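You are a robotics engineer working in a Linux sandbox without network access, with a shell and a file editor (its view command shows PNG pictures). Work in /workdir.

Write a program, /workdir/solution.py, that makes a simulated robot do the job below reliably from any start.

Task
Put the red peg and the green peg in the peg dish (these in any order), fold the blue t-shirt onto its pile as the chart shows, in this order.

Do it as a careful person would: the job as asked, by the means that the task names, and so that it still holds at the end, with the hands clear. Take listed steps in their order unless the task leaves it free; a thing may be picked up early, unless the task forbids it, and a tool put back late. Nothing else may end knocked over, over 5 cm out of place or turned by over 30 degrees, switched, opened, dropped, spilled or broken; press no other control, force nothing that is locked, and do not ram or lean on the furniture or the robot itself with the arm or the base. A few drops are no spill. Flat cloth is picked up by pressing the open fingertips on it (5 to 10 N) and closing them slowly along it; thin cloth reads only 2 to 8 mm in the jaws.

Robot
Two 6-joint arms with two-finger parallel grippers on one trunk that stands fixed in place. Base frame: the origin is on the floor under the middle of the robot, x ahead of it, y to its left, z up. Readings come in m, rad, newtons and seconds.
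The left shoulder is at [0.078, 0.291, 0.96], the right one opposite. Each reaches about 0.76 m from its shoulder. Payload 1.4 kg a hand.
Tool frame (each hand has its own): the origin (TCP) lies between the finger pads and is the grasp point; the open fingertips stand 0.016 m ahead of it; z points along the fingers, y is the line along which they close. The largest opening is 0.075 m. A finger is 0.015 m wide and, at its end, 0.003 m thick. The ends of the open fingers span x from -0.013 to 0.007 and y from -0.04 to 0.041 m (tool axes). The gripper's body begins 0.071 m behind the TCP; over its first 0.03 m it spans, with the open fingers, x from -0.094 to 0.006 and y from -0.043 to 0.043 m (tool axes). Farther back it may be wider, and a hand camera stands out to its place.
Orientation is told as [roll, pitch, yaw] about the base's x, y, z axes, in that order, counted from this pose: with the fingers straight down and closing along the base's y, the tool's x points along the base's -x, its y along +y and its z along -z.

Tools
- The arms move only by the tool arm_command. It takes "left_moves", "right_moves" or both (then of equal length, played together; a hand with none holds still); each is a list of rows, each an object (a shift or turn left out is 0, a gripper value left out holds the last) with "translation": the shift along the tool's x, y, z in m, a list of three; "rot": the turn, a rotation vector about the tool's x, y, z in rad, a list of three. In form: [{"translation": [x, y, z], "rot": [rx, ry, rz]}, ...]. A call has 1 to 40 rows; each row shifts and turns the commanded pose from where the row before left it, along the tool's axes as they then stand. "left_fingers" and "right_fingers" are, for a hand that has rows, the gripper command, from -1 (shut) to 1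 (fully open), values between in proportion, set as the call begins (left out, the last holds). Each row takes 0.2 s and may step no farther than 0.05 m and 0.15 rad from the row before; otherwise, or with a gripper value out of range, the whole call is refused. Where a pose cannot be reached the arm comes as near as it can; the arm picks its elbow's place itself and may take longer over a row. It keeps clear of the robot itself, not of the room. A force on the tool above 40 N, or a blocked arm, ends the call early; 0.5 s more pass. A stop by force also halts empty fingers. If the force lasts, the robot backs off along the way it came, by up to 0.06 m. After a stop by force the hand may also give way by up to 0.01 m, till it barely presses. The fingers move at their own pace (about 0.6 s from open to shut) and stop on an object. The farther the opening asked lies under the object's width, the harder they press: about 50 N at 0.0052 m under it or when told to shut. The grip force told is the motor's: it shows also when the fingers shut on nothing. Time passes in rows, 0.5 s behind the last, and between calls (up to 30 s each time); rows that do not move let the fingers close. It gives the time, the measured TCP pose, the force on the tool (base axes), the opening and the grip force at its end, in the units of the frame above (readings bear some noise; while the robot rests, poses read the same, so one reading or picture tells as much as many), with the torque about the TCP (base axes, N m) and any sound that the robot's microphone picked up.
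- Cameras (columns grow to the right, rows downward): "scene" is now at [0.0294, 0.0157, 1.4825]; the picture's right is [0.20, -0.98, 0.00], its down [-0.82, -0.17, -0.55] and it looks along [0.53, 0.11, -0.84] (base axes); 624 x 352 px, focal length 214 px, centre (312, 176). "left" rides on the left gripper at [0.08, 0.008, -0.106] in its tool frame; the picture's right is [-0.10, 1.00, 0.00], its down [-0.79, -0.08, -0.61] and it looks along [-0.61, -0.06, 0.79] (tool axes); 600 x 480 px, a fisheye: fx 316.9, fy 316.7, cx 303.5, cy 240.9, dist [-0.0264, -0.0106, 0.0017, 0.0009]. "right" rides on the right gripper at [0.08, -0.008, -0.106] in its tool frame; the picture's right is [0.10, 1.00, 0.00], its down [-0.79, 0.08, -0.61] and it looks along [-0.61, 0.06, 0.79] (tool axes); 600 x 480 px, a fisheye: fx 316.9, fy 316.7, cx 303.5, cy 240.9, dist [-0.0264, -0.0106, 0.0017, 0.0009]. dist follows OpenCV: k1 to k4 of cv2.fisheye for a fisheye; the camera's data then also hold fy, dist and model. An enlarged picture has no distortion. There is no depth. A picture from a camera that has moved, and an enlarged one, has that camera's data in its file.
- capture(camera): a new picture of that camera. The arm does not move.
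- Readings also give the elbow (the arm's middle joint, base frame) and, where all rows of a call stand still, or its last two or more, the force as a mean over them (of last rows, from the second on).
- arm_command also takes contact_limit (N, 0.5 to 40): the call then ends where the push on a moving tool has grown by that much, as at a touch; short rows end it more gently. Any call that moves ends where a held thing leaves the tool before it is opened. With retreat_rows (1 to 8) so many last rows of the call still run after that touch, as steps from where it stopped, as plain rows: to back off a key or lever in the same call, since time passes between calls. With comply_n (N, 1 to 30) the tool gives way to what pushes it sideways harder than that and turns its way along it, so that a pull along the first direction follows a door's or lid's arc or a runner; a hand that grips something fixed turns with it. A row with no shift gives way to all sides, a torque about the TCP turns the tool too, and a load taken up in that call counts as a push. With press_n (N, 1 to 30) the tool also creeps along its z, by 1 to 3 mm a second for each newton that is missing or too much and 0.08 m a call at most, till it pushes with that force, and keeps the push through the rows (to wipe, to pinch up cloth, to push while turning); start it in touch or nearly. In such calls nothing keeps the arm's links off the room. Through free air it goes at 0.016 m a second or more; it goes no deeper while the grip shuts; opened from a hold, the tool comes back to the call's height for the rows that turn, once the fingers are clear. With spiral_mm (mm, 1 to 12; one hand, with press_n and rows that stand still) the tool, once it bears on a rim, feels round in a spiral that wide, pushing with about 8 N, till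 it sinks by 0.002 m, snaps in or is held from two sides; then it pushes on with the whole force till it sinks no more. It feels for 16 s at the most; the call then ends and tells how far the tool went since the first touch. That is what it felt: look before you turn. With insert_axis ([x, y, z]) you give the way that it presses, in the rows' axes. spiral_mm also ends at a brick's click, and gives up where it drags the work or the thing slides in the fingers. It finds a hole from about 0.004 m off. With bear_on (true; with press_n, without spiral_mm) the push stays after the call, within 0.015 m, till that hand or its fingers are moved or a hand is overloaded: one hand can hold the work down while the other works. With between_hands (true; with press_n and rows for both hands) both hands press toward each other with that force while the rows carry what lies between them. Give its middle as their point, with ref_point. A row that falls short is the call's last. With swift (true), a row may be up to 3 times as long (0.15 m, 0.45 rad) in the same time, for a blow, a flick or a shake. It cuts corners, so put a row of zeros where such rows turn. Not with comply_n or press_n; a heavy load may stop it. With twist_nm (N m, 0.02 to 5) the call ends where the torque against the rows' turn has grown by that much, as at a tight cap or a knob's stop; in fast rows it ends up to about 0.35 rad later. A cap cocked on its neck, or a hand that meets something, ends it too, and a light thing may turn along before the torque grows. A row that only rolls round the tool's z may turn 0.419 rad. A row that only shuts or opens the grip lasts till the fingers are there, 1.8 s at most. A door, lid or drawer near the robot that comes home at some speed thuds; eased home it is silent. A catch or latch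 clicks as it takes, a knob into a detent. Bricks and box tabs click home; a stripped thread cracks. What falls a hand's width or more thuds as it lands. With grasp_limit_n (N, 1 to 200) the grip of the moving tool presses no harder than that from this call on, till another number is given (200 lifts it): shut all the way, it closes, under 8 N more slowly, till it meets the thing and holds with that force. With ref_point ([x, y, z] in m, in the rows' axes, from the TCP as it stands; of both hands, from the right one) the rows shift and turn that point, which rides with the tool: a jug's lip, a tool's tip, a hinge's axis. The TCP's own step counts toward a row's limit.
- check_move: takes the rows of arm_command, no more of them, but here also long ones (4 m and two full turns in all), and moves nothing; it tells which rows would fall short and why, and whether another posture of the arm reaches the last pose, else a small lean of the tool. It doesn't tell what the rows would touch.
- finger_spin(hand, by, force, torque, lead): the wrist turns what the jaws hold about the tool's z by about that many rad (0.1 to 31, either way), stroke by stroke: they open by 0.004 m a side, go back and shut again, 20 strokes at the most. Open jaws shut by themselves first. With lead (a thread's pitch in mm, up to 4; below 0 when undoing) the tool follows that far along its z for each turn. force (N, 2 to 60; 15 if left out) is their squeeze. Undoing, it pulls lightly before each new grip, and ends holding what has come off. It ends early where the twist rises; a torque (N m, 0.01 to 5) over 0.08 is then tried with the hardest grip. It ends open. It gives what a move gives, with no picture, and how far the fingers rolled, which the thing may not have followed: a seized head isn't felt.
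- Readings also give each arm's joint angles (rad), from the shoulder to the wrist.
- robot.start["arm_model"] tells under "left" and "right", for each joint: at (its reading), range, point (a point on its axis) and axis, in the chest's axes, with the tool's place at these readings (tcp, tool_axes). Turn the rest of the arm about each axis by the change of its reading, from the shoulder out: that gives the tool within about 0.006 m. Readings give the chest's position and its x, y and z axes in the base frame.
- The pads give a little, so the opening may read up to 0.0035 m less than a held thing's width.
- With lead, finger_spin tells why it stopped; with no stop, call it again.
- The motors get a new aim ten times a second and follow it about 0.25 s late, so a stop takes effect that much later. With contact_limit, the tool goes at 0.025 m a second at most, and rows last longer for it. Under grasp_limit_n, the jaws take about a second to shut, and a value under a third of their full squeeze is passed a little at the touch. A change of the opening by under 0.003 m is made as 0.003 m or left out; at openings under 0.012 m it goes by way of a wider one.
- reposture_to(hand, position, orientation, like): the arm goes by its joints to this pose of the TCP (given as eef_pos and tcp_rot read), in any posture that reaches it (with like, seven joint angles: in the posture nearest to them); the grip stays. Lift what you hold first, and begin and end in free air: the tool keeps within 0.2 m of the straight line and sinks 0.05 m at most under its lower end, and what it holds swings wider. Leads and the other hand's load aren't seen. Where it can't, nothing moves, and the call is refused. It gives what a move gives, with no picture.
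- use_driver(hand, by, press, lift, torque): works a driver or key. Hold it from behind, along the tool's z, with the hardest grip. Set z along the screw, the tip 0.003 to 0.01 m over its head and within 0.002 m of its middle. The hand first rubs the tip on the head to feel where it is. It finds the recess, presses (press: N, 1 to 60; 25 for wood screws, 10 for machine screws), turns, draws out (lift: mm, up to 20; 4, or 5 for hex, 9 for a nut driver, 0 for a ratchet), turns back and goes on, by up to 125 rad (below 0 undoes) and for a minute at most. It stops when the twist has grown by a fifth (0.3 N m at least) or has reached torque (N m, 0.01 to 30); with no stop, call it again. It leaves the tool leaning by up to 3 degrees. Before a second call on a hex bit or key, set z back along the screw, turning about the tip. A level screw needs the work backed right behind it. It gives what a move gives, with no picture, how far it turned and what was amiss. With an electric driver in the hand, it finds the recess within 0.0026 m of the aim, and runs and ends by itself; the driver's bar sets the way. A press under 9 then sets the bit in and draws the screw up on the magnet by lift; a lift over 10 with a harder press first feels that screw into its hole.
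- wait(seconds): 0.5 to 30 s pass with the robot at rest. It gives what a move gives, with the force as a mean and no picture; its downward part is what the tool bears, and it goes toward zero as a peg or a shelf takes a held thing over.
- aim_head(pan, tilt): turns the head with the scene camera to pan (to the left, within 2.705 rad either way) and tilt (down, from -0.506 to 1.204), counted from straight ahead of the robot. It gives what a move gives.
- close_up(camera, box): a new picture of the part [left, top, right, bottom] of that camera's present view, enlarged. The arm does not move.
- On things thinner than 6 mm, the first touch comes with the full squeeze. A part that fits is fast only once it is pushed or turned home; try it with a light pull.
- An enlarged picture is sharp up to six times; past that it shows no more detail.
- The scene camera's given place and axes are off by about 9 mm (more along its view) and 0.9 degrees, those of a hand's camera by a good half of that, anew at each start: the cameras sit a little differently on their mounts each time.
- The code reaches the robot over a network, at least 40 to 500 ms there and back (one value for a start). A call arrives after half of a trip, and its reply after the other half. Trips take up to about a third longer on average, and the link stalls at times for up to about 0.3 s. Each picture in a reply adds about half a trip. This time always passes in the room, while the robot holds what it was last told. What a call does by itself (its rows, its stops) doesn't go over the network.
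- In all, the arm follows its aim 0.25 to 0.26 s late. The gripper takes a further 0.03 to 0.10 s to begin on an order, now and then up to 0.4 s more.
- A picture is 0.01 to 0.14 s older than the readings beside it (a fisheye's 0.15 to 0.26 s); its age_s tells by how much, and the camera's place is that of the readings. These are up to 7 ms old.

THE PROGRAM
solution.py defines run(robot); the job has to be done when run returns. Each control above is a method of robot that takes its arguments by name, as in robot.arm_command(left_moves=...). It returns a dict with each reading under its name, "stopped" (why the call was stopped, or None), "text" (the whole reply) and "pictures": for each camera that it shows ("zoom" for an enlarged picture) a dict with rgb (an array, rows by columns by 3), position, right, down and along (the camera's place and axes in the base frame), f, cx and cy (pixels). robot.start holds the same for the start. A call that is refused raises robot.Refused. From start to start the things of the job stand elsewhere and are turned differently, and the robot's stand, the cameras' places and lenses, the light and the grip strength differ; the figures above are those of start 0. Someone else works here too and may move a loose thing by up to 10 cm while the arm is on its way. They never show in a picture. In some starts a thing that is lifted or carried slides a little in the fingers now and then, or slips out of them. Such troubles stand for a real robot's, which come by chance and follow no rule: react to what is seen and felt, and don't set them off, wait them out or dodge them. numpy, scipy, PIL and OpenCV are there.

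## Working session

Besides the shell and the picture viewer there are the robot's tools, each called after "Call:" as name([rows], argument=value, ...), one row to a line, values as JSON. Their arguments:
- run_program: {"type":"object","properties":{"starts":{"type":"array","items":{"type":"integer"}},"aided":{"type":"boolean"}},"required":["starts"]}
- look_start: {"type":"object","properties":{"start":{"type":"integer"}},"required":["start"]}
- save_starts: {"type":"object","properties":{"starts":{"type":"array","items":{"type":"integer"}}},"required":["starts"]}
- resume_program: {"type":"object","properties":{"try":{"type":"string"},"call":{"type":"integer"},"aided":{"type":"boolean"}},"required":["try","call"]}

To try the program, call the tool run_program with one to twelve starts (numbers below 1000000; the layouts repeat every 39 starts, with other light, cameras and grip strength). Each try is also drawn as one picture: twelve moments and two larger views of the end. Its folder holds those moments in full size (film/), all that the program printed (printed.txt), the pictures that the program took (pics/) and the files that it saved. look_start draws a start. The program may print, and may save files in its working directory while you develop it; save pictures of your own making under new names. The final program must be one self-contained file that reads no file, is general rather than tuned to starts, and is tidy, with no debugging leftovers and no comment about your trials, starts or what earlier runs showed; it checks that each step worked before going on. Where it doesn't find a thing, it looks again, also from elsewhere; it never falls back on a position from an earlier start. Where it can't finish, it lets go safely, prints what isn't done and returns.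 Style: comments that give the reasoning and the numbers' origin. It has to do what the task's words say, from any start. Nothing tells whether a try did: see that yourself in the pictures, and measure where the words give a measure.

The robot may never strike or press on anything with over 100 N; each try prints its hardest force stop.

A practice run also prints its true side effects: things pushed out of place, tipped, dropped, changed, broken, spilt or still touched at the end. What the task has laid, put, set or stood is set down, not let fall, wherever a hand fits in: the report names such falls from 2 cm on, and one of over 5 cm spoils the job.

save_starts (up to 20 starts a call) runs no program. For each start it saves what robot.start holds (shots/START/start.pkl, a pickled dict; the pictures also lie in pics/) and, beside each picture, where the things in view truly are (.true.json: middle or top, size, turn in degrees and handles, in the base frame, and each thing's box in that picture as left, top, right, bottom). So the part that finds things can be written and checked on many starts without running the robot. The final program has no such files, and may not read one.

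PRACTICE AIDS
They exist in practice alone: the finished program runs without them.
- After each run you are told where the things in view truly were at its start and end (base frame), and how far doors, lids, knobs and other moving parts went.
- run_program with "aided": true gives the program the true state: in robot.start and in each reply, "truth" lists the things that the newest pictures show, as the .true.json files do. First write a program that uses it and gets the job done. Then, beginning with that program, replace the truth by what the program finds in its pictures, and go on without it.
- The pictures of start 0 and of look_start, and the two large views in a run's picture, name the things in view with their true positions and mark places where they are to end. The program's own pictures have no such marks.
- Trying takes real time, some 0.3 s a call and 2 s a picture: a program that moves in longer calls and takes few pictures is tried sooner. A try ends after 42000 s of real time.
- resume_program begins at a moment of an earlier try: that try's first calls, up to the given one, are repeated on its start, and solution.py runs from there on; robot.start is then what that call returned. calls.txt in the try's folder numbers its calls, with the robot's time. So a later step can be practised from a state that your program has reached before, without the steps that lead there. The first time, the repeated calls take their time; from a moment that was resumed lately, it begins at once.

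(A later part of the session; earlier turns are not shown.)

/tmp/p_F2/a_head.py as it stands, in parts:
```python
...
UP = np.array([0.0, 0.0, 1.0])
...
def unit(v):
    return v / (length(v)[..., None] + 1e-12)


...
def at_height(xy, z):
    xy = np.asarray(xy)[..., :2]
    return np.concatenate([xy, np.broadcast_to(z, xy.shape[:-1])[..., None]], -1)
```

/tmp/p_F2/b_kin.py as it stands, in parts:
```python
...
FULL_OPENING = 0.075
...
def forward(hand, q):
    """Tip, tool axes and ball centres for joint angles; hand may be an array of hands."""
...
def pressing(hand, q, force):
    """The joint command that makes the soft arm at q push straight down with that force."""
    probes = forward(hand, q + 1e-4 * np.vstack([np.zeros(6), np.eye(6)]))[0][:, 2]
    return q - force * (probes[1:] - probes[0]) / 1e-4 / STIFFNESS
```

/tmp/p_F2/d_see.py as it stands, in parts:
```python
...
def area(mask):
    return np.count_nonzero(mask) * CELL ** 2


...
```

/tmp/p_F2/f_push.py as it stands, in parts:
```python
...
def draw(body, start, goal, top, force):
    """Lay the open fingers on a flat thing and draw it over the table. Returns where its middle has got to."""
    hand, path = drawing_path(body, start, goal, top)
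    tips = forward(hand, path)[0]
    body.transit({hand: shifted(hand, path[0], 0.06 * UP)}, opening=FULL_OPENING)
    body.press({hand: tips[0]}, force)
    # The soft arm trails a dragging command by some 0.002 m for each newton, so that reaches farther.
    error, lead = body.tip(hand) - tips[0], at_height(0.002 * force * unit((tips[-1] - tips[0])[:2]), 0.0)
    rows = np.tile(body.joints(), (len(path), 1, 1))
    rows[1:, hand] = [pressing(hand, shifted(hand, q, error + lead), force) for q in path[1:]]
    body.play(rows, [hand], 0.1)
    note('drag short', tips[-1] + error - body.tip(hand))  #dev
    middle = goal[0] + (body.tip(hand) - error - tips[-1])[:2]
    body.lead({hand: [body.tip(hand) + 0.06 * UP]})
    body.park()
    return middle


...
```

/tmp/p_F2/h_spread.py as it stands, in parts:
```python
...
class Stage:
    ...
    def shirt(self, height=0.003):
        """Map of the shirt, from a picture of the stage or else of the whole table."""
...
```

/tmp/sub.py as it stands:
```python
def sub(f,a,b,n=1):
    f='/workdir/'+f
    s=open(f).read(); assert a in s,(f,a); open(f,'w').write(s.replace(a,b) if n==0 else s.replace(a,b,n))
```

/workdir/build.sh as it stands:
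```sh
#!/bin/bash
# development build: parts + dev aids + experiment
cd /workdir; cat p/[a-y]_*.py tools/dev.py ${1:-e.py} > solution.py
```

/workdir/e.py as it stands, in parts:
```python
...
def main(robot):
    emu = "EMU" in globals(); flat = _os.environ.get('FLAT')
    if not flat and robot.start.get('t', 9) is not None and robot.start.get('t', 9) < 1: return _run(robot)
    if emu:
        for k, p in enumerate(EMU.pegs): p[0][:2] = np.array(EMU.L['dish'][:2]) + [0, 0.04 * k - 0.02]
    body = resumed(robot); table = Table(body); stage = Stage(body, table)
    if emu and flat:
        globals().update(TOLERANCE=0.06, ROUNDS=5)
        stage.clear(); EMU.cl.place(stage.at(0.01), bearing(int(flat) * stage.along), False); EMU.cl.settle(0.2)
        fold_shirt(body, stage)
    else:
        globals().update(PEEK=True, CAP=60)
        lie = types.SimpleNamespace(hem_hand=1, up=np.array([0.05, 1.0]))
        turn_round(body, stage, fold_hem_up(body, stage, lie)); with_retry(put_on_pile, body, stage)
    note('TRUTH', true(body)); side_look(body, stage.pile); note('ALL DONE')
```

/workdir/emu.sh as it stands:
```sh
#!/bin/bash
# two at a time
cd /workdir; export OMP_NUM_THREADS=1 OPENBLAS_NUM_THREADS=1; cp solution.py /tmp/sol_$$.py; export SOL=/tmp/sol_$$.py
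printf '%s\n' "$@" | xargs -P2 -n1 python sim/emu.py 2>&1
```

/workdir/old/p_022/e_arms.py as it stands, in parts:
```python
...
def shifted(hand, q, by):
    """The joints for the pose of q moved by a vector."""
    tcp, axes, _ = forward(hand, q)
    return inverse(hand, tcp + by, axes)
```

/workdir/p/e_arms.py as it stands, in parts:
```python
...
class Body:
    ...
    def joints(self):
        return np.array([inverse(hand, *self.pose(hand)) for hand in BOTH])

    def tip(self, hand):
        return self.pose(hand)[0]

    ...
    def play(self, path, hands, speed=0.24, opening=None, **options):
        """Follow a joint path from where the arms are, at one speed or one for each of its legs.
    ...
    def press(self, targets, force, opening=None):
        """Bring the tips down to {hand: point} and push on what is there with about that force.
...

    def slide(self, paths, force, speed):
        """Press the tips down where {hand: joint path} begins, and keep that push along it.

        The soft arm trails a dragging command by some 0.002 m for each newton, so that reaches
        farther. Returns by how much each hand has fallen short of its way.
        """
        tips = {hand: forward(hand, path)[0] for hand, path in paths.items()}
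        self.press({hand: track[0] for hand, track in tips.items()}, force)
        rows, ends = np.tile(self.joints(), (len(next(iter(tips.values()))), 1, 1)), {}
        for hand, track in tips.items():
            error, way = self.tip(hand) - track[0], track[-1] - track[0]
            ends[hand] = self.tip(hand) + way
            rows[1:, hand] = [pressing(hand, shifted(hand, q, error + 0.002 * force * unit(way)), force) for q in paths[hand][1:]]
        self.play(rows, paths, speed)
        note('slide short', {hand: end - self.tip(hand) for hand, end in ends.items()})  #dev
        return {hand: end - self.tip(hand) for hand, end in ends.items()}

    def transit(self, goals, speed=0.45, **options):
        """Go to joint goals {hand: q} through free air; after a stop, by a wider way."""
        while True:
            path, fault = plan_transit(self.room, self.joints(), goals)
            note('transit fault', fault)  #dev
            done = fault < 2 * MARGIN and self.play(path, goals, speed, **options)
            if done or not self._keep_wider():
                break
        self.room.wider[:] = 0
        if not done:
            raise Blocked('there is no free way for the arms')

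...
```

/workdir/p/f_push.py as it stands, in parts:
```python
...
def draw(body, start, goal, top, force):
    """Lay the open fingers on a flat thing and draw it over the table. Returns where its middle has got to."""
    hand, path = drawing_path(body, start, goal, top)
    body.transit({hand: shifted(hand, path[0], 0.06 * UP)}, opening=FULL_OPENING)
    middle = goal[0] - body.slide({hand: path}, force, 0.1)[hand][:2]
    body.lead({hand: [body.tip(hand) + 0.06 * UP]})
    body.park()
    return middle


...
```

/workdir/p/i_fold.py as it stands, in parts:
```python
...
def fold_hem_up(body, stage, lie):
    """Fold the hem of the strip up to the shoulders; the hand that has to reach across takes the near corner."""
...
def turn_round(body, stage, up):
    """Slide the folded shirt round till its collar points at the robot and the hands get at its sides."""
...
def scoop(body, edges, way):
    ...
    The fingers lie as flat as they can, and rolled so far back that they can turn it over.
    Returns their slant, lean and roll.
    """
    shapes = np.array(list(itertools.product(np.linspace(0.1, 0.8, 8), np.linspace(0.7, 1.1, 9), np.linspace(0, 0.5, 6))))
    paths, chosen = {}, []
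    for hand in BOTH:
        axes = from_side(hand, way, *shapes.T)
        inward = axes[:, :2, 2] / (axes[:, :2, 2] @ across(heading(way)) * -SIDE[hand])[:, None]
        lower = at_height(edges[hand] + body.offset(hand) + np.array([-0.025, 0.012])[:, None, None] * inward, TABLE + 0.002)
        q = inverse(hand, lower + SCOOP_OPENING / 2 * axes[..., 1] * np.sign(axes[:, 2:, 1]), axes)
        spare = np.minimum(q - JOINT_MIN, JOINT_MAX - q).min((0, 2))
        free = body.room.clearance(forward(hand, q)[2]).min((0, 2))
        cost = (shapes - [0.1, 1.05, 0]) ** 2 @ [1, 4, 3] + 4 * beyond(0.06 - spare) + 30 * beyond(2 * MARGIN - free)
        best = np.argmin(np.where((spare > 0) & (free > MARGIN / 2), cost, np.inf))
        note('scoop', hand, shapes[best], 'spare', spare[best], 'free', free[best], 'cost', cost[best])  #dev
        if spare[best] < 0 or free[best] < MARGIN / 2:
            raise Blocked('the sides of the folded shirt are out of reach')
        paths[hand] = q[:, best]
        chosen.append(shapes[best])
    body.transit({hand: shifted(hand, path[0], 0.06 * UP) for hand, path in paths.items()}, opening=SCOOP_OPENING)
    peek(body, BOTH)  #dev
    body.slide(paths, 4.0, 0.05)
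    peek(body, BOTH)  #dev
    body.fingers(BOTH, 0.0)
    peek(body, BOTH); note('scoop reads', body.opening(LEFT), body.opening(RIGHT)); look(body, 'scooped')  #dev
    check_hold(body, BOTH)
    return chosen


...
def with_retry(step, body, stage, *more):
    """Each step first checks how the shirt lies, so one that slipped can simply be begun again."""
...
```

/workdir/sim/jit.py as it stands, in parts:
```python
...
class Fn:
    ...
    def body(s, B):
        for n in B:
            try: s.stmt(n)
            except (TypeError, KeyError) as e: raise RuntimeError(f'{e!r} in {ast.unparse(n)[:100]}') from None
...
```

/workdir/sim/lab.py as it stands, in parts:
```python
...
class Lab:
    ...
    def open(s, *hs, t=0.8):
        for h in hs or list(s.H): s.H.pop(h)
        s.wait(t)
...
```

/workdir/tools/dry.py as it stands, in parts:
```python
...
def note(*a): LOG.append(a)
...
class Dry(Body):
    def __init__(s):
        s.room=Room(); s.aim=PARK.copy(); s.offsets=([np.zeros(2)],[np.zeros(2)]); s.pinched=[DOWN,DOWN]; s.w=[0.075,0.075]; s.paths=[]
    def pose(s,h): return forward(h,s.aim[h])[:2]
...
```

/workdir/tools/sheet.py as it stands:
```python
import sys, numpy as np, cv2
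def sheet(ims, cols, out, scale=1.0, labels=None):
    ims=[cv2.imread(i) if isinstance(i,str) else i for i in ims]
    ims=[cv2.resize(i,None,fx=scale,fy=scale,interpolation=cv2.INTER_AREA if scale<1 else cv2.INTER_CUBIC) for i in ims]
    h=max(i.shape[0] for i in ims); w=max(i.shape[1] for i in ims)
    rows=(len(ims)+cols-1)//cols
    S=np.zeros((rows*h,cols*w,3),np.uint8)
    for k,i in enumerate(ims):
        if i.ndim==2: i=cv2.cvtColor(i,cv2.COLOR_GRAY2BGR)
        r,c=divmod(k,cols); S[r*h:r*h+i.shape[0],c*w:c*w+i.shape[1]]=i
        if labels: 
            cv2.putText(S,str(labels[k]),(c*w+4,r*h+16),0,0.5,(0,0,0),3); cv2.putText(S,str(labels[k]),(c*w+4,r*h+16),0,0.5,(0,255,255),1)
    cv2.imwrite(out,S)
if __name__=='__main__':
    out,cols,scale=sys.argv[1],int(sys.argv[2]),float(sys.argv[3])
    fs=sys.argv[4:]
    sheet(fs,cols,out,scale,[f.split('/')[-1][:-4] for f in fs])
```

```bash
cd /workdir && ./build.sh && FLAT=-1 TB=300 EMU="dict(kc=30,Lb=.009,yld=4)" timeout 560 ./emu.sh 25; grep -vE "^ +[lr] p=|lag mm|mount" /tmp/emu/25/log.txt | tail -60 | cut -c1-260
```

```text
25 t=151 awake 40 calls 125 real 127 [] pegs [20, 20] 
 90 t=109.1 cpu 0.0 real 0 arm_command right_moves=4
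   # slide short {np.int64(1): array([-0.021,  0.006, -0.   ])}
   # lead fault 0.0006
 91 t=110.4 cpu 0.0 real 0 arm_command right_moves=3
   # transit fault 0.0
 92 t=112.1 cpu 0.1 real 0 arm_command right_moves=5 swift=True
 93 t=None cpu 0.0 real 0 close_up camera=scene box=[359, 135, 535, 295]
   # pile [ 0.407 -0.415] 2.2768 misfit 0.0093
   # drag goal [ 0.387 -0.415] 2.2768 cost 0.1001 -> 0.0881
   # scoop 0 [0.1  0.75 0.1 ] spare 0.0772 free 0.0082 cost 0.8645
   # scoop 1 [0.7 0.7 0.3] spare 0.0695 free 0.0267 cost 1.12
   # transit fault 0.0017
 94 t=115.9 cpu 0.9 real 1 arm_command left_moves=14 left_fingers=0.6 right_moves=14 right_fingers=0.6 swift=True
 95 t=None cpu 0.0 real 0 capture camera=left
 96 t=None cpu 0.0 real 0 capture camera=right
   # press fault 0.009
 97 t=118.6 cpu 0.1 real 1 arm_command left_moves=7 right_moves=7
 98 t=119.9 cpu 0.0 real 0 arm_command left_moves=3 right_moves=3
 99 t=121.0 cpu 0.0 real 0 arm_command left_moves=2 right_moves=2
100 t=123.1 cpu 0.0 real 1 arm_command left_moves=7 right_moves=7
   # slide short {np.int64(0): array([0.001, 0.005, 0.003]), np.int64(1): array([-0.007, -0.008, -0.003])}
101 t=None cpu 0.0 real 0 capture camera=left
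102 t=None cpu 0.0 real 0 capture camera=right
103 t=125.0 cpu 0.0 real 3 arm_command left_moves=3 left_fingers=-1.0 right_moves=3 right_fingers=-1.0
104 t=None cpu 0.0 real 1 capture camera=left
105 t=None cpu 0.0 real 1 capture camera=right
   # scoop reads 0.011 0.0024
106 t=None cpu 0.0 real 1 close_up camera=scene box=[226, 158, 446, 282]
   # TRUE scooped {'own_corners': [[0.297, -0.159, 0.785], [0.446, -0.15, 0.778], [0.395, -0.089, 0.761], [0.407, -0.098, 0.746]], 'neck': [0.328, -0.206, 0.746], 'lies_open': None, 'top_z': np.float64(0.819), 'size': None, 'centre': [0.348, -0.078, 0.758], 'y
   # hung 0.1797 spread 0.2088 end [ 0.468 -0.413]
   # lead fault 0.0039
107 t=130.8 cpu 0.1 real 13 arm_command left_moves=21 right_moves=21
108 t=None cpu 0.0 real 1 close_up camera=scene box=[370, 148, 590, 272]
   # TRUE package {'own_corners': [[0.311, -0.476, 1.001], [0.319, -0.496, 0.877], [0.248, -0.464, 0.806], [0.266, -0.431, 0.907]], 'neck': [0.233, -0.517, 0.971], 'lies_open': None, 'top_z': np.float64(1.043), 'size': None, 'centre': [0.269, -0.414, 0.95], 'y
109 t=None cpu 0.0 real 1 capture camera=left
110 t=None cpu 0.0 real 1 capture camera=right
   # lead fault 0.0037
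111 t=135.0 cpu 0.2 real 8 arm_command left_moves=13 right_moves=13
112 t=None cpu 0.0 real 1 close_up camera=scene box=[332, 105, 552, 229]
   # TRUE package {'own_corners': [[0.492, -0.456, 0.802], [0.424, -0.486, 0.788], [0.28, -0.482, 0.784], [0.369, -0.445, 0.8]], 'neck': [0.435, -0.511, 0.831], 'lies_open': None, 'top_z': np.float64(0.862), 'size': None, 'centre': [0.414, -0.414, 0.808], 'yaw
113 t=None cpu 0.0 real 1 capture camera=left
114 t=None cpu 0.0 real 1 capture camera=right
115 t=137.2 cpu 0.0 real 4 arm_command left_moves=3 left_fingers=-0.2 right_moves=3 right_fingers=-0.2
   # lead fault 0.0017
116 t=138.9 cpu 0.1 real 2 arm_command left_moves=5 right_moves=5
117 t=None cpu 0.0 real 0 capture camera=left
118 t=None cpu 0.0 real 0 capture camera=right
   # transit fault 0.0002
119 t=142.6 cpu 0.1 real 0 arm_command left_moves=12 right_moves=12 swift=True
120 t=None cpu 0.0 real 0 close_up camera=scene box=[390, 158, 500, 257]
   # TRUE ON PILE {'own_corners': [[0.492, -0.459, 0.802], [0.425, -0.484, 0.787], [0.274, -0.479, 0.772], [0.365, -0.44, 0.796]], 'neck': [0.422, -0.521, 0.795], 'lies_open': None, 'top_z': np.float64(0.858), 'size': None, 'centre': [0.408, -0.417, 0.804], 'y
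   # pile was [ 0.407 -0.415] 2.2768
   # TRUE [('folded', [0.4, -0.419], -88), ('peg di', [0.43, 0.43], -90)]
   # TRUTH {'name': 'blue t-shirt', 'centre': [0.408, -0.417, 0.804], 'top_z': np.float64(0.858), 'own_corners': [[0.492, -0.459, 0.802], [0.425, -0.484, 0.787], [0.274, -0.479, 0.772], [0.365, -0.44, 0.796]], 'neck': [0.422, -0.521, 0.795]}
   # transit fault 0.0002
121 t=146.0 cpu 0.1 real 0 arm_command left_moves=12 left_fingers=1.0 swift=True
122 t=None cpu 0.0 real 0 capture camera=left
   # transit fault 0.0002
123 t=149.4 cpu 0.1 real 0 arm_command left_moves=12 swift=True
   # ALL DONE
```

Call:
resume_program(try="030_start64", call=127, aided=true)

```text
start 64: the program ran to its end; ended at 336 s after 88 calls; force stops 2, the hardest at 50 N; side effects: gw tee pile was pushed out of place; picture: runs/032_start64/film.png
truly, at the start (base frame, m): peg middle [0.303, 0.389, 0.748], turned -30.0 degrees; peg dish top [0.43, 0.43, 0.744], turned -90.0 degrees; peg middle [0.252, -0.04, 0.748], turned 113.0 degrees; blue t-shirt middle [0.444, 0.131, 0.766], its own corners (two of the hem, then the upper outer ends) [[0.461, 0.121, 0.741], [0.437, 0.184, 0.741], [0.422, 0.223, 0.745], [0.497, 0.047, 0.741]], the middle of its top edge [0.464, 0.244, 0.741], 24% lying open; peg dish middle [0.43, 0.43, 0.755], turned -90.0 degrees; folded blue t-shirt middle [0.479, -0.333, 0.771], turned -83.0 degrees
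truly, at the end (base frame, m): peg middle [0.428, 0.412, 0.752], turned 0.0 degrees; peg dish top [0.43, 0.431, 0.744], turned -90.0 degrees; peg middle [0.421, 0.452, 0.752], turned -179.0 degrees; blue t-shirt middle [0.444, 0.008, 0.753], its own corners (two of the hem, then the upper outer ends) [[0.337, 0.087, 0.759], [0.358, -0.045, 0.754], [0.406, 0.054, 0.746], [0.447, -0.035, 0.756]], the middle of its top edge [0.334, 0.012, 0.742], 27% lying open; folded blue t-shirt middle [0.392, -0.293, 0.771], turned -90.0 degrees; peg dish middle [0.43, 0.431, 0.755], turned -90.0 degrees; folded blue t-shirt middle [0.401, -0.297, 0.75], turned -91.0 degrees
```

```bash
cd /workdir; grep -vE "mount" runs/032_start64/log.txt | tail -150 | cut -c1-330; ls runs/032_start64/pics | grep png | tr '\n' ' '
```

```text
   # lag mm [14. -7. 44.] mrad [  0.  82.  37. -56. -21.  -1.]
 46 t=277.4 cpu 0.0 real 9 arm_command right_moves=1
      r p=[ 0.488 -0.403  0.791] F=[-1.6, 2.1, 10.8] w=0.0749
   # lag mm [15. -7. 44.] mrad [  0.  81.  42. -59. -20.  -2.]
 47 t=280.1 cpu 0.0 real 22 arm_command right_moves=9
      r p=[ 0.396 -0.293  0.793] F=[5.9, -2.0, 6.4] w=0.0749
   # lag mm [33. -9. 20.] mrad [ 24.  39.  52.  11. -12.  14.]
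   # slide short {np.int64(1): array([-0.009, -0.01 , -0.002])}
   # lead fault 0.0006
 48 t=281.5 cpu 0.0 real 11 arm_command right_moves=2
      r p=[ 0.4   -0.295  0.861] F=[-0.7, -0.1, -1.6] w=0.0751
   # lag mm [ 1. -3.  3.] mrad [  6.   1.  10. -11.  -4.  -2.]
   # transit fault 0.0
 49 t=283.6 cpu 0.1 real 11 arm_command right_moves=5 swift=True
      r p=[ 0.162 -0.469  1.047] F=[2.0, -1.0, 2.3] w=0.0751
   # lag mm [ 3. -1.  7.] mrad [  0.  -0.  28. -11.   4. -17.]
 50 t=None cpu 0.0 real 3 close_up camera=scene box=[317, 141, 475, 288]
   # pile [ 0.399 -0.292] 0.2215 misfit 0.0056
   # drag goal [ 0.389 -0.302] 0.2215 cost 0.0243 -> 0.015
   # scoop 0 [0.4  0.95 0.2 ] spare 0.0642 free 0.0241 cost 0.25
   # scoop 1 [0.6  0.85 0.1 ] spare 0.1468 free 0.0222 cost 0.4937
   # transit fault 0.0
 51 t=288.6 cpu 1.0 real 16 arm_command left_moves=12 left_fingers=0.6 right_moves=12 right_fingers=0.6 swift=True
      l p=[0.378 0.137 0.832] F=[0.1, 0.8, 1.6] w=0.0603
      r p=[ 0.384 -0.109  0.844] F=[0.3, -0.9, 2.4] w=0.0599
   # lag mm [3. 2. 3.] [ 9. -1. 16.] mrad [ 12.   8.  12. -22.   8.  -2.] [ 15.  49.  31. -63.   6.  -6.]
 52 t=None cpu 0.0 real 4 capture camera=left
 53 t=None cpu 0.0 real 4 capture camera=right
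   # press fault 0.0015
 54 t=292.5 cpu 0.0 real 13 arm_command left_moves=8 right_moves=8
      l p=[0.378 0.136 0.773] F=[1.7, 0.5, 5.7] w=0.0599
      r p=[ 0.381 -0.111  0.781] F=[-0.7, 0.9, 2.4] w=0.0598
   # lag mm [ 24. -11.  26.] [29. 13. 36.] mrad [ 3. 31. 19. 61. 25. 12.] [14. 70. 26. 28. 18. 15.]
 55 t=293.8 cpu 0.0 real 6 arm_command right_moves=1
      r p=[ 0.381 -0.113  0.781] F=[0.9, 0.7, 1.6] w=0.0598
   # lag mm [26. 14. 31.] mrad [ 6. 46. 20. 54. 14. 23.]
 56 t=295.1 cpu 0.0 real 6 arm_command right_moves=1
      r p=[ 0.379 -0.115  0.781] F=[0.9, 3.4, -0.3] w=0.0598
   # lag mm [25. 14. 30.] mrad [ 6. 49. 22. 46. 21. 20.]
 57 t=296.9 cpu 0.0 real 8 arm_command left_moves=6 right_moves=6
      l p=[0.381 0.136 0.775] F=[-1.2, 1.6, 1.1] w=0.0603
      r p=[ 0.381 -0.113  0.782] F=[-0.2, 0.0, 1.2] w=0.0599
      !! stopped in row 4 (left hand): the force on the tool passed its limit at 50 N (the readings are from after the stop); the commanded pose is now the measured one
   # lag mm [ 0. -0.  0.] [-0.  0.  0.] mrad [0. 0. 0. 0. 0. 0.] [0. 0. 0. 0. 0. 0.]
   # slide short {np.int64(0): array([ 0.015, -0.036, -0.002]), np.int64(1): array([ 0.022,  0.037, -0.   ])}
 58 t=None cpu 0.0 real 4 capture camera=left
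 59 t=None cpu 0.0 real 4 capture camera=right
 60 t=299.6 cpu 0.0 real 7 arm_command left_moves=3 left_fingers=-1.0 right_moves=3 right_fingers=-1.0
      l p=[0.38  0.135 0.775] F=[-0.2, 0.7, 0.5] w=0.0
      r p=[ 0.381 -0.114  0.781] F=[-0.4, 0.3, 0.5] w=0.0
   # lag mm [-1. -0. -1.] [ 0. -1. -1.] mrad [-3.  0. -0. -3. -2. -0.] [ 2. -4. -1.  4.  1.  5.]
 61 t=None cpu 0.0 real 4 capture camera=left
 62 t=None cpu 0.0 real 5 capture camera=right
   # scoop reads 0.0 0.0
 63 t=None cpu 0.0 real 4 close_up camera=scene box=[199, 129, 419, 253]
   # TRUE scooped {'own_corners': [[0.337, 0.087, 0.759], [0.358, -0.045, 0.754], [0.406, 0.054, 0.746], [0.447, -0.035, 0.756]], 'neck': [0.334, 0.012, 0.742], 'lies_open': 0.27, 'top_z': 0.786, 'size': None, 'centre': [0.444, 0.008, 0.753], 'yaw': None} tips [0.386 0.124 0.765] [ 0.387 -0.104  0.77 ]
   # SLIP the cloth is not in the fingers
 64 t=303.1 cpu 0.0 real 7 arm_command left_moves=3 left_fingers=-0.2 right_moves=3 right_fingers=-0.2
      l p=[0.38  0.135 0.775] F=[-0.3, 0.5, 0.9] w=0.0301
      r p=[ 0.381 -0.113  0.781] F=[0.5, -0.2, 1.3] w=0.0301
   # lag mm [-1. -1. -1.] [-0.  1. -1.] mrad [-3.  0.  1. -7. -1.  1.] [-1. -5. -2.  8.  1.  3.]
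   # lead fault 0.001
 65 t=304.7 cpu 0.1 real 6 arm_command left_moves=2 right_moves=2
      l p=[0.363 0.167 0.81 ] F=[0.9, -2.1, -4.7] w=0.0301
      r p=[ 0.363 -0.139  0.822] F=[3.6, 1.4, -3.2] w=0.0301
   # lag mm [ 2. -1. -5.] [ 1.  2. -3.] mrad [-15. -23.  11.  10. -21. -16.] [ -6. -24.   5.  18.  -3.   3.]
 66 t=None cpu 0.0 real 3 capture camera=left
 67 t=None cpu 0.0 real 5 capture camera=right
   # transit fault 0.0
 68 t=309.5 cpu 0.1 real 15 arm_command left_moves=12 right_moves=12 swift=True
      l p=[0.163 0.468 1.042] F=[-0.1, -1.3, -0.8] w=0.0301
      r p=[ 0.165 -0.471  1.04 ] F=[-0.7, 1.7, -2.0] w=0.0301
   # lag mm [ 3. -4.  1.] [ 4.  0. -1.] mrad [-25.  15.  -7.   2.  -8. -14.] [-19.  -2.  -5.  11.  -3.  -3.]
 69 t=None cpu 0.0 real 3 close_up camera=scene box=[187, 128, 447, 270]
   # TRUE seen {'own_corners': [[0.337, 0.087, 0.759], [0.358, -0.045, 0.754], [0.406, 0.054, 0.746], [0.447, -0.035, 0.756]], 'neck': [0.334, 0.012, 0.742], 'lies_open': 0.27, 'top_z': 0.786, 'size': None, 'centre': [0.444, 0.008, 0.753], 'yaw': None} tips [0.165 0.471 1.026] [ 0.167 -0.473  1.024]
 70 t=None cpu 0.2 real 5 close_up camera=scene box=[318, 142, 477, 289]
   # pile [ 0.399 -0.292] 0.9377 misfit 0.0056
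   # drag goal [ 0.389 -0.302] 0.9377 cost 0.0232 -> 0.0121
   # scoop 0 [0.4  0.95 0.2 ] spare 0.0642 free 0.0242 cost 0.25
   # scoop 1 [0.6  0.85 0.1 ] spare 0.1466 free 0.0237 cost 0.4487
   # transit fault 0.0
 71 t=314.9 cpu 0.6 real 13 arm_command left_moves=12 left_fingers=0.6 right_moves=12 right_fingers=0.6 swift=True
      l p=[0.378 0.136 0.829] F=[0.3, 1.0, 1.8] w=0.0599
      r p=[ 0.376 -0.106  0.83 ] F=[0.3, -0.8, 2.8] w=0.0599
   # lag mm [ 3.  2. -1.] [1. 2. 1.] mrad [  3.  -2.  12. -15.  -6.  -9.] [-2. -6.  2. 13.  6. -7.]
 72 t=None cpu 0.0 real 4 capture camera=left
 73 t=None cpu 0.0 real 5 capture camera=right
   # press fault 0.0014
 74 t=318.8 cpu 0.0 real 14 arm_command left_moves=8 right_moves=8
      l p=[0.374 0.135 0.773] F=[-3.4, 3.3, 9.6] w=0.0596
      r p=[ 0.372 -0.108  0.78 ] F=[-10.0, -6.8, 23.5] w=0.0592
   # lag mm [ 20. -12.  25.] [20. 16. 34.] mrad [-3. 29.  8. 74. 25. 10.] [-0. 59. -6. 84. 28. 10.]
 75 t=319.9 cpu 0.0 real 6 arm_command right_moves=1
      r p=[ 0.372 -0.107  0.781] F=[-4.2, -1.5, 11.0] w=0.0596
   # lag mm [25. 17. 31.] mrad [-2. 35. 14. 89. 17. 17.]
 76 t=321.1 cpu 0.0 real 6 arm_command right_moves=1
      r p=[ 0.372 -0.107  0.781] F=[-2.0, -1.1, 10.7] w=0.0596
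   # lag mm [26. 17. 31.] mrad [-1. 33. 17. 86. 14. 18.]
 77 t=322.7 cpu 0.0 real 9 arm_command left_moves=6 right_moves=6
      l p=[0.376 0.134 0.775] F=[-0.3, 1.1, 1.1] w=0.0599
      r p=[ 0.376 -0.106  0.785] F=[-1.9, -0.4, 0.9] w=0.0599
      !! stopped in row 4 (left hand): the force on the tool passed its limit at 50 N (the readings are from after the stop); the commanded pose is now the measured one
   # lag mm [ 0. -0. -0.] [0. 0. 0.] mrad [0. 0. 0. 0. 0. 0.] [0. 0. 0. 0. 0. 0.]
   # slide short {np.int64(0): array([ 0.015, -0.036, -0.003]), np.int64(1): array([ 0.019,  0.037, -0.004])}
 78 t=None cpu 0.0 real 5 capture camera=left
 79 t=None cpu 0.0 real 4 capture camera=right
 80 t=326.1 cpu 0.0 real 9 arm_command left_moves=3 left_fingers=-1.0 right_moves=3 right_fingers=-1.0
      l p=[0.376 0.134 0.774] F=[-1.4, 0.9, 1.8] w=0.0
      r p=[ 0.374 -0.107  0.782] F=[0.6, -0.5, 0.7] w=0.0
   # lag mm [-1.  0. -1.] [-2. -1. -3.] mrad [-1.  0.  0. -5. -2. -1.] [-1. -4.  1. -9. -1. -3.]
 81 t=None cpu 0.0 real 4 capture camera=left
 82 t=None cpu 0.0 real 5 capture camera=right
   # scoop reads 0.0 0.0
 83 t=None cpu 0.0 real 4 close_up camera=scene box=[198, 131, 418, 255]
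   # TRUE scooped {'own_corners': [[0.337, 0.087, 0.759], [0.358, -0.045, 0.754], [0.406, 0.054, 0.746], [0.447, -0.035, 0.756]], 'neck': [0.334, 0.012, 0.742], 'lies_open': 0.27, 'top_z': 0.786, 'size': None, 'centre': [0.444, 0.008, 0.753], 'yaw': None} tips [0.381 0.123 0.765] [ 0.38  -0.096  0.772]
   # SLIP the cloth is not in the fingers
 84 t=329.6 cpu 0.0 real 7 arm_command left_moves=3 left_fingers=-0.2 right_moves=3 right_fingers=-0.2
      l p=[0.376 0.134 0.774] F=[-0.3, 0.0, -0.3] w=0.0301
      r p=[ 0.374 -0.106  0.781] F=[0.0, -0.4, 1.0] w=0.0301
   # lag mm [-1. -0. -1.] [-2. -1. -4.] mrad [-5.  1.  1. -6. -8. -6.] [-2. -7.  2. -9. -2. -3.]
   # lead fault 0.001
 85 t=331.1 cpu 0.0 real 7 arm_command left_moves=2 right_moves=2
      l p=[0.358 0.166 0.811] F=[2.3, -0.2, -0.4] w=0.0301
      r p=[ 0.355 -0.134  0.818] F=[1.4, 2.1, -2.4] w=0.0301
   # lag mm [ 1. -1. -4.] [ 1.  2. -6.] mrad [-10. -14.   8.  -1. -17.  -4.] [ -6. -27.  18.  -9.  -6.  -9.]
 86 t=None cpu 0.0 real 4 capture camera=left
 87 t=None cpu 0.0 real 5 capture camera=right
   # transit fault 0.0
 88 t=335.8 cpu 0.1 real 14 arm_command left_moves=12 right_moves=12 swift=True
      l p=[0.162 0.466 1.041] F=[-0.6, -2.5, -3.5] w=0.0301
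      r p=[ 0.166 -0.469  1.038] F=[0.3, 1.6, -1.4] w=0.0301
   # lag mm [ 2. -5.  0.] [ 5.  2. -3.] mrad [-29.  22. -16.   3. -13. -18.] [-47.  -3. -10.  10. -31. -26.]
   # Traceback (most recent call last):
  File "solution.py", line 1929, in run
    try: main(Spy(robot))
         ~~~~^^^^^^^^^^^^
  File "solution.py", line 1978, in main
    turn_round(body, stage, fold_hem_up(body, stage, lie)); with_retry(put_on_pile, body, stage)
                                                            ~~~~~~~~~~^^^^^^^^^^^^^^^^^^^^^^^^^^
  File "solution.py", line 1856, in with_retry
    return step(body, stage, *more)
  File "solution.py", line 1819, in put_on_pile
    shapes = scoop(body, edges, bearing(down))
  File "solution.py", line 1809, in scoop
    check_hold(body, BOTH)
    ~~~~~~~~~~^^^^^^^^^^^^
  File "solution.py", line 1252, in check_hold
    raise Slip('the cloth is not in the fingers')
<run_path>.Slip: the cloth is not in the fingers

158_left.png 159_right.png 161_scene.png 162_zoom.png 163_zoom.png 164_zoom.png 165_zoom.png 167_left.png 168_right.png 174_left.png 175_right.png 178_zoom.png 179_left.png 180_right.png 183_left.png 184_right.png 186_zoom.png 194_zoom.png 201_zoom.png 202_zoom.png 203_zoom.png 212_zoom.png 214_left.png 215_right.png 221_left.png 222_right.png 224_left.png 225_right.png 226_zoom.png 229_left.png 231_right.png 233_zoom.png 234_zoom.png 236_left.png 237_right.png 243_left.png 244_right.png 246_left.png 247_right.png 248_zoom.png 251_left.png 252_right.png 
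```

```bash
cd /workdir; grep -vE "mount" runs/032_start64/log.txt | head -150 | tail -112 | cut -c1-330; cd runs/032_start64/pics; python ../../../tools/sheet.py /workdir/view/a.png 3 0.7 186_zoom.png 194_zoom.png 201_zoom.png 214_left.png 215_right.png 212_zoom.png 221_left.png 222_right.png 226_zoom.png
```

```text
      r p=[ 0.425 -0.234  0.759] F=[-1.2, 0.2, 3.7] w=0.0029
   # lag mm [ 25. -26.  47.] [ 8.  1. 18.] mrad [ 17.  51.  63.   8. -21.   7.] [  3.  41.  19. -33.   3.  -2.]
 16 t=None cpu 0.0 real 23 capture camera=left
 17 t=None cpu 0.0 real 23 capture camera=right
   # lead fault 0.0095
 18 t=228.8 cpu 1.0 real 226 arm_command left_moves=16 right_moves=16
      l p=[0.313 0.116 0.786] F=[0.3, -2.2, 0.5] w=0.0031
      r p=[0.451 0.115 0.795] F=[-5.1, -5.5, 0.1] w=0.0025
   # lag mm [11. -4. 10.] [ 6. -2. 20.] mrad [  8.  22.  20. -10.  -8.   1.] [ 12.   6.  64. -57.   6.  11.]
 19 t=None cpu 0.0 real 16 close_up camera=scene box=[167, 128, 387, 252]
   # TRUE folded {'own_corners': [[0.446, 0.115, 0.793], [0.329, 0.104, 0.784], [0.424, 0.083, 0.746], [0.329, 0.06, 0.758]], 'neck': [0.393, 0.163, 0.742], 'lies_open': 0.27, 'top_z': 0.793, 'size': None, 'centre': [0.372, 0.052, 0.756], 'yaw': None} tips [0.321 0.112 0.773] [0.452 0.117 0.779]
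 20 t=None cpu 0.0 real 26 capture camera=left
 21 t=None cpu 0.0 real 31 capture camera=right
 22 t=232.2 cpu 0.0 real 58 arm_command left_moves=3 left_fingers=-0.2 right_moves=3 right_fingers=-0.2
      l p=[0.313 0.116 0.785] F=[-0.3, -0.4, 0.8] w=0.0301
      r p=[0.454 0.117 0.795] F=[-1.9, -1.8, 0.8] w=0.0295
   # lag mm [10. -3.  9.] [10.  0. 20.] mrad [ 12.  19.  20. -12.  -1.   1.] [ 12.  -8.  89. -56.   4.   8.]
   # lead fault 0.0034
 23 t=234.2 cpu 0.1 real 53 arm_command left_moves=5 right_moves=5
      l p=[0.32  0.174 0.841] F=[0.8, -1.2, -3.1] w=0.0301
      r p=[0.46  0.166 0.844] F=[0.8, -0.3, -1.6] w=0.0295
   # lag mm [ 2.  2. -0.] [ 7. -7. -4.] mrad [ 10.  -7.   6.  -3.  -2. -10.] [ 16. -52.  96. -61.   1.  11.]
 24 t=None cpu 0.0 real 4 capture camera=left
 25 t=None cpu 0.0 real 5 capture camera=right
   # transit fault 0.0011
 26 t=238.7 cpu 0.1 real 15 arm_command left_moves=11 right_moves=11 swift=True
      l p=[0.159 0.469 1.04 ] F=[-0.5, -2.1, -2.8] w=0.0301
      r p=[ 0.158 -0.473  1.05 ] F=[2.0, -0.7, 2.0] w=0.0295
   # lag mm [-2. -2. -1.] [-2. -3. 10.] mrad [  2.  15. -16.   5.  -4.  -4.] [ 21. -13.  52. -33.   6.   7.]
 27 t=None cpu 0.0 real 3 close_up camera=scene box=[187, 128, 447, 270]
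   # TRUE seen {'own_corners': [[0.468, 0.147, 0.766], [0.332, 0.149, 0.756], [0.424, 0.083, 0.747], [0.33, 0.059, 0.758]], 'neck': [0.393, 0.163, 0.742], 'lies_open': 0.28, 'top_z': 0.784, 'size': None, 'centre': [0.373, 0.054, 0.755], 'yaw': None} tips [0.161 0.471 1.024] [ 0.16  -0.476  1.035]
   # package [0.386 0.075] 83.6998 size 0.2088 0.2122 goal [0.45  0.015]
   # drag hand 0 cost 0.0395
   # transit fault 0.0
 28 t=243.2 cpu 1.1 real 15 arm_command left_moves=9 left_fingers=1.0 swift=True
      l p=[0.392 0.064 0.834] F=[-5.1, 4.7, -0.4] w=0.0743
   # lag mm [ 2. -3. 12.] mrad [  4.  15.  30. -31.  12. -15.]
   # press fault 0.0005
 29 t=245.4 cpu 0.0 real 37 arm_command left_moves=6
      l p=[0.39  0.067 0.766] F=[0.3, 0.2, 7.7] w=0.0743
   # lag mm [19. -8. 28.] mrad [  5.  48.  46. -35. -20.  -3.]
 30 t=249.1 cpu 0.0 real 123 arm_command left_moves=13
      l p=[0.456 0.011 0.766] F=[-3.7, 3.5, 6.8] w=0.0743
      !! left hand out of reach, approached as far as the arm can: row 13 (row 13: the arm can't take that pose from this posture; short by 0.004 m and 0.07 rad)
 31 t=250.3 cpu 0.0 real 43 reposture_to hand=left position=[0.4557, 0.0109, 0.7658] orientation=[0.035, 0.035, 0.156]
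   # lag mm [-0. -0.  3.] mrad [  0.  24. -37.  16.   4.   4.]
   # slide short {np.int64(0): array([-0.001, -0.004, -0.002])}
   # lead fault 0.0043
 32 t=251.7 cpu 0.0 real 41 arm_command left_moves=2
      l p=[0.451 0.014 0.822] F=[6.7, -4.8, 0.4] w=0.0743
   # lag mm [-1.  1. -9.] mrad [ -0. -24.  10.   1.  -2.   9.]
   # transit fault 0.0
 33 t=254.4 cpu 0.1 real 17 arm_command left_moves=9 swift=True
      l p=[0.162 0.47  1.043] F=[1.3, 0.7, 2.5] w=0.0743
   # lag mm [1. 1. 3.] mrad [-15. -12.  21. -13. -16. -17.]
 34 t=None cpu 0.0 real 3 close_up camera=scene box=[187, 128, 447, 270]
   # TRUE seen {'own_corners': [[0.381, 0.096, 0.76], [0.368, -0.037, 0.754], [0.439, 0.047, 0.745], [0.458, -0.049, 0.756]], 'neck': [0.358, 0.025, 0.742], 'lies_open': 0.28, 'top_z': 0.786, 'size': None, 'centre': [0.465, -0.007, 0.754], 'yaw': None} tips [0.163 0.473 1.027] [ 0.159 -0.475  1.034]
   # package [0.471 0.006] 168.5408 size 0.1997 0.2243 goal [0.45  0.015]
   # drag hand 0 cost 0.1124
   # transit fault 0.0
 35 t=258.6 cpu 0.8 real 16 arm_command left_moves=9 left_fingers=1.0 swift=True
      l p=[ 0.466 -0.002  0.823] F=[2.9, -2.3, -0.4] w=0.0743
   # lag mm [-3. -2.  2.] mrad [ -3.  26. -41.  22.   8.   4.]
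   # press fault 0.0002
 36 t=260.9 cpu 0.0 real 49 arm_command left_moves=7
      l p=[ 0.468 -0.     0.766] F=[-0.7, 0.1, 11.5] w=0.0743
   # lag mm [ 18. -17.  39.] mrad [-4. 70. 25. -2.  6. -4.]
 37 t=262.6 cpu 0.0 real 49 arm_command left_moves=3
      l p=[0.449 0.008 0.767] F=[2.0, 0.1, 8.1] w=0.0743
   # lag mm [ 31. -18.  24.] mrad [ 6. 29. 50. 46. -1. 15.]
   # slide short {np.int64(0): array([-0.003,  0.001, -0.002])}
   # lead fault 0.0005
 38 t=264.1 cpu 0.0 real 42 arm_command left_moves=3
      l p=[0.449 0.009 0.823] F=[-2.4, 1.8, -0.7] w=0.0743
   # lag mm [ -2.   2. -12.] mrad [  2. -19. -14.  17.  -0.  -0.]
   # transit fault 0.0
 39 t=266.8 cpu 0.1 real 14 arm_command left_moves=8 swift=True
      l p=[0.165 0.475 1.04 ] F=[2.1, 1.0, 1.0] w=0.0743
   # lag mm [5. 6. 1.] mrad [-13.  -9.   8.  20. -12. -17.]
 40 t=None cpu 0.0 real 3 close_up camera=scene box=[187, 128, 447, 270]
   # TRUE seen {'own_corners': [[0.337, 0.087, 0.759], [0.358, -0.045, 0.754], [0.406, 0.054, 0.746], [0.447, -0.035, 0.756]], 'neck': [0.334, 0.012, 0.742], 'lies_open': 0.27, 'top_z': 0.786, 'size': None, 'centre': [0.444, 0.008, 0.753], 'yaw': None} tips [0.167 0.478 1.025] [ 0.159 -0.475  1.034]
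   # package [0.45  0.018] -177.1352 size 0.198 0.2231 goal [0.45  0.015]
 41 t=None cpu 0.2 real 5 close_up camera=scene box=[187, 128, 447, 270]
   # TRUE seen {'own_corners': [[0.337, 0.087, 0.759], [0.358, -0.045, 0.754], [0.406, 0.054, 0.746], [0.447, -0.035, 0.756]], 'neck': [0.334, 0.012, 0.742], 'lies_open': 0.27, 'top_z': 0.786, 'size': None, 'centre': [0.444, 0.008, 0.753], 'yaw': None} tips [0.167 0.478 1.025] [ 0.159 -0.475  1.034]
 42 t=None cpu 0.3 real 4 close_up camera=scene box=[347, 125, 496, 256]
   # pile [ 0.491 -0.398] 5.2349 misfit 0.0068
   # drag goal [ 0.391 -0.298] -0.4947 cost 0.2238 -> 0.0158
   # drag hand 1 cost 0.0043
   # transit fault 0.0
 43 t=272.2 cpu 1.1 real 8 arm_command right_moves=5 right_fingers=1.0 swift=True
      r p=[ 0.488 -0.403  0.865] F=[-6.7, 2.1, -0.5] w=0.0751
   # lag mm [ 3. -3.  9.] mrad [ 12.   8.  27. -19.  14.  -1.]
   # press fault 0.0005
 44 t=275.1 cpu 0.0 real 12 arm_command right_moves=8
      r p=[ 0.488 -0.402  0.792] F=[-4.2, 3.2, 7.9] w=0.0749
   # lag mm [16. -8. 38.] mrad [  6.  66.  46. -47. -12.  -1.]
 45 t=276.2 cpu 0.0 real 10 arm_command right_moves=1
      r p=[ 0.488 -0.403  0.791] F=[-3.6, 1.9, 9.5] w=0.0749
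   # lag mm [14. -7. 44.] mrad [  0.  82.  37. -56. -21.  -1.]
 46 t=277.4 cpu 0.0 real 9 arm_command right_moves=1
      r p=[ 0.488 -0.403  0.791] F=[-1.6, 2.1, 10.8] w=0.0749
   # lag mm [15. -7. 44.] mrad [  0.  81.  42. -59. -20.  -2.]
 47 t=280.1 cpu 0.0 real 22 arm_command right_moves=9
      r p=[ 0.396 -0.293  0.793] F=[5.9, -2.0, 6.4] w=0.0749
   # lag mm [33. -9. 20.] mrad [ 24.  39.  52.  11. -12.  14.]
   # slide short {np.int64(1): array([-0.009, -0.01 , -0.002])}
   # lead fault 0.0006
 48 t=281.5 cpu 0.0 real 11 arm_command right_moves=2
      r p=[ 0.4   -0.295  0.861] F=[-0.7, -0.1, -1.6] w=0.0751
   # lag mm [ 1. -3.  3.] mrad [  6.   1.  10. -11.  -4.  -2.]
   # transit fault 0.0
 49 t=283.6 cpu 0.1 real 11 arm_command right_moves=5 swift=True
```

View /workdir/view/a.png

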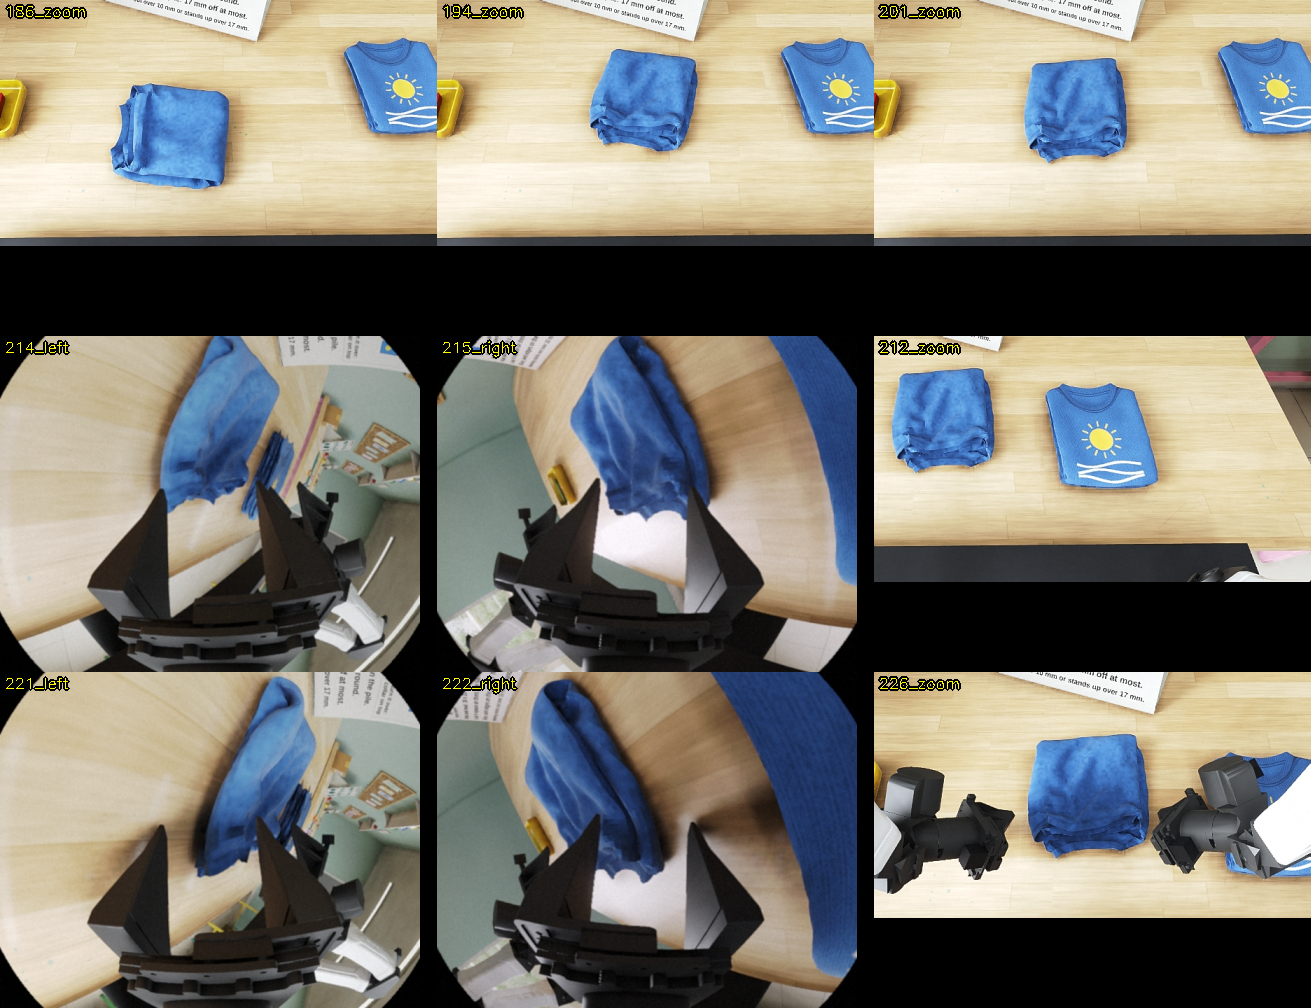

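```bash
cd /workdir; sed -n '125,132p;168,182p' runs/032_start64/calls.txt | cut -c1-150; cat > /tmp/ed.py <<'EOF'
from sub import sub
sub('p/i_fold.py',"np.array([-0.025, 0.012])","np.array([-0.017, 0.016])",1)
sub('p/i_fold.py',"""    body.slide(paths, 4.0, 0.05)
""","""    tips = {hand: forward(hand, path)[0] for hand, path in paths.items()}
    body.press({hand: track[0] for hand, track in tips.items()}, 3.0)
    # A fingertip that is pushed along the table digs in, so it only feels for the height and then rises a little.
    ends = {hand: body.tip(hand) + track[1] - track[0] for hand, track in tips.items()}
    for rise in (0.005, 0.009, 0.014):
        body.lead({hand: np.array([body.tip(hand) + 0.002 * UP, end + rise * UP]) for hand, end in ends.items()}, speed=0.05, contact_limit=15)
        note('slid', {hand: body.tip(hand) - end for hand, end in ends.items()})  #dev
        if not body.reading['stopped']:
            break
""",1)
sub('p/e_arms.py',open('p/e_arms.py').read()[open('p/e_arms.py').read().index('    def slide('):open('p/e_arms.py').read().index('    def transit(')],'',1)
sub('p/f_push.py','''    body.transit({hand: shifted(hand, path[0], 0.06 * UP)}, opening=FULL_OPENING)
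    middle = goal[0] - body.slide({hand: path}, force, 0.1)[hand][:2]
''','''    tips = forward(hand, path)[0]
    body.transit({hand: shifted(hand, path[0], 0.06 * UP)}, opening=FULL_OPENING)
    body.press({hand: tips[0]}, force)
    # The soft arm trails a dragging command by some 0.001 m for each newton, so that reaches farther.
    error, lead = body.tip(hand) - tips[0], at_height(0.001 * force * unit((tips[-1] - tips[0])[:2]), 0.0)
    rows = np.tile(body.joints(), (len(path), 1, 1))
    rows[1:, hand] = [pressing(hand, shifted(hand, q, error + lead), force) for q in path[1:]]
    body.play(rows, [hand], 0.1)
    note('drag short', tips[-1] + error - body.tip(hand))  #dev
    middle = goal[0] + (body.tip(hand) - error - tips[-1])[:2]
''',1)
sub('e.py',"""        lie = types.SimpleNamespace(hem_hand=1, up=np.array([0.05, 1.0]))
        turn_round(body, stage, fold_hem_up(body, stage, lie)); with_retry(put_on_pile, body, stage)""","""        if area(stage.shirt()) > 0.06:
            turn_round(body, stage, fold_hem_up(body, stage, types.SimpleNamespace(hem_hand=1, up=np.array([0.05, 1.0]))))
        with_retry(put_on_pile, body, stage)""",1)
sub('tools/dry.py',"s.paths=[]","s.paths=[]; s.reading={'stopped':None}",1)
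EOF
PYTHONPATH=/tmp python /tmp/ed.py; grep -h "drag short" runs/03*/log.txt | cut -c1-80 | head -20; python tools/dry.py rp "(0.07,)" 25 | cut -c1-300; ./build.sh
```

```text
125 196.8 s capture
126 197.4 s capture
127 201.0 s arm_command
128 201.4 s capture
129 202.1 s capture
130 203.8 s aim_head
131 204.2 s capture
132 206.2 s close_up
168 268.1 s close_up
169 268.9 s close_up
170 272.2 s arm_command
171 275.1 s arm_command
172 276.2 s arm_command
173 277.4 s arm_command
174 280.1 s arm_command
175 281.5 s arm_command
176 283.6 s arm_command
177 284.0 s close_up
178 288.6 s arm_command
179 289.0 s capture
180 289.6 s capture
181 292.5 s arm_command
182 293.8 s arm_command
   # drag short [-0.006 -0.005 -0.002]
   # drag short [-0.003  0.005 -0.002]
   # drag short [-0.    -0.009 -0.004]
   # drag short [ 0.008  0.002 -0.003]
   # drag short [-0.004 -0.013 -0.003]
   # drag short [-0.     0.    -0.004]
   # drag short [-0.007 -0.017 -0.002]
   # drag short [-0.    -0.022 -0.001]
25 x 0.38 y -0.01 a -0.0 hem 0 skew 0.07: . . . . gap  min 350 [] | [[0.45, 0.02], 0.06] | . . . . . . . gap  min 111 [] | [[0.39, -0.3, 1.27, 0.01], [0.0, 0.4, 1.05, 0.2, 0.07, 0.02, 0.21], [1.0, 0.5, 0.95, 0.1, 0.11, 0.03, 0.23]]
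25 x 0.38 y -0.01 a -0.0 hem 1 skew -0.07: . . . . gap  min 328 [] | [[0.45, 0.02], 0.03] | . . . . . . . gap  min 111 [] | [[0.39, -0.3, 1.27, 0.01], [0.0, 0.4, 1.05, 0.2, 0.07, 0.02, 0.21], [1.0, 0.5, 0.95, 0.1, 0.11, 0.03, 0.23]]
```

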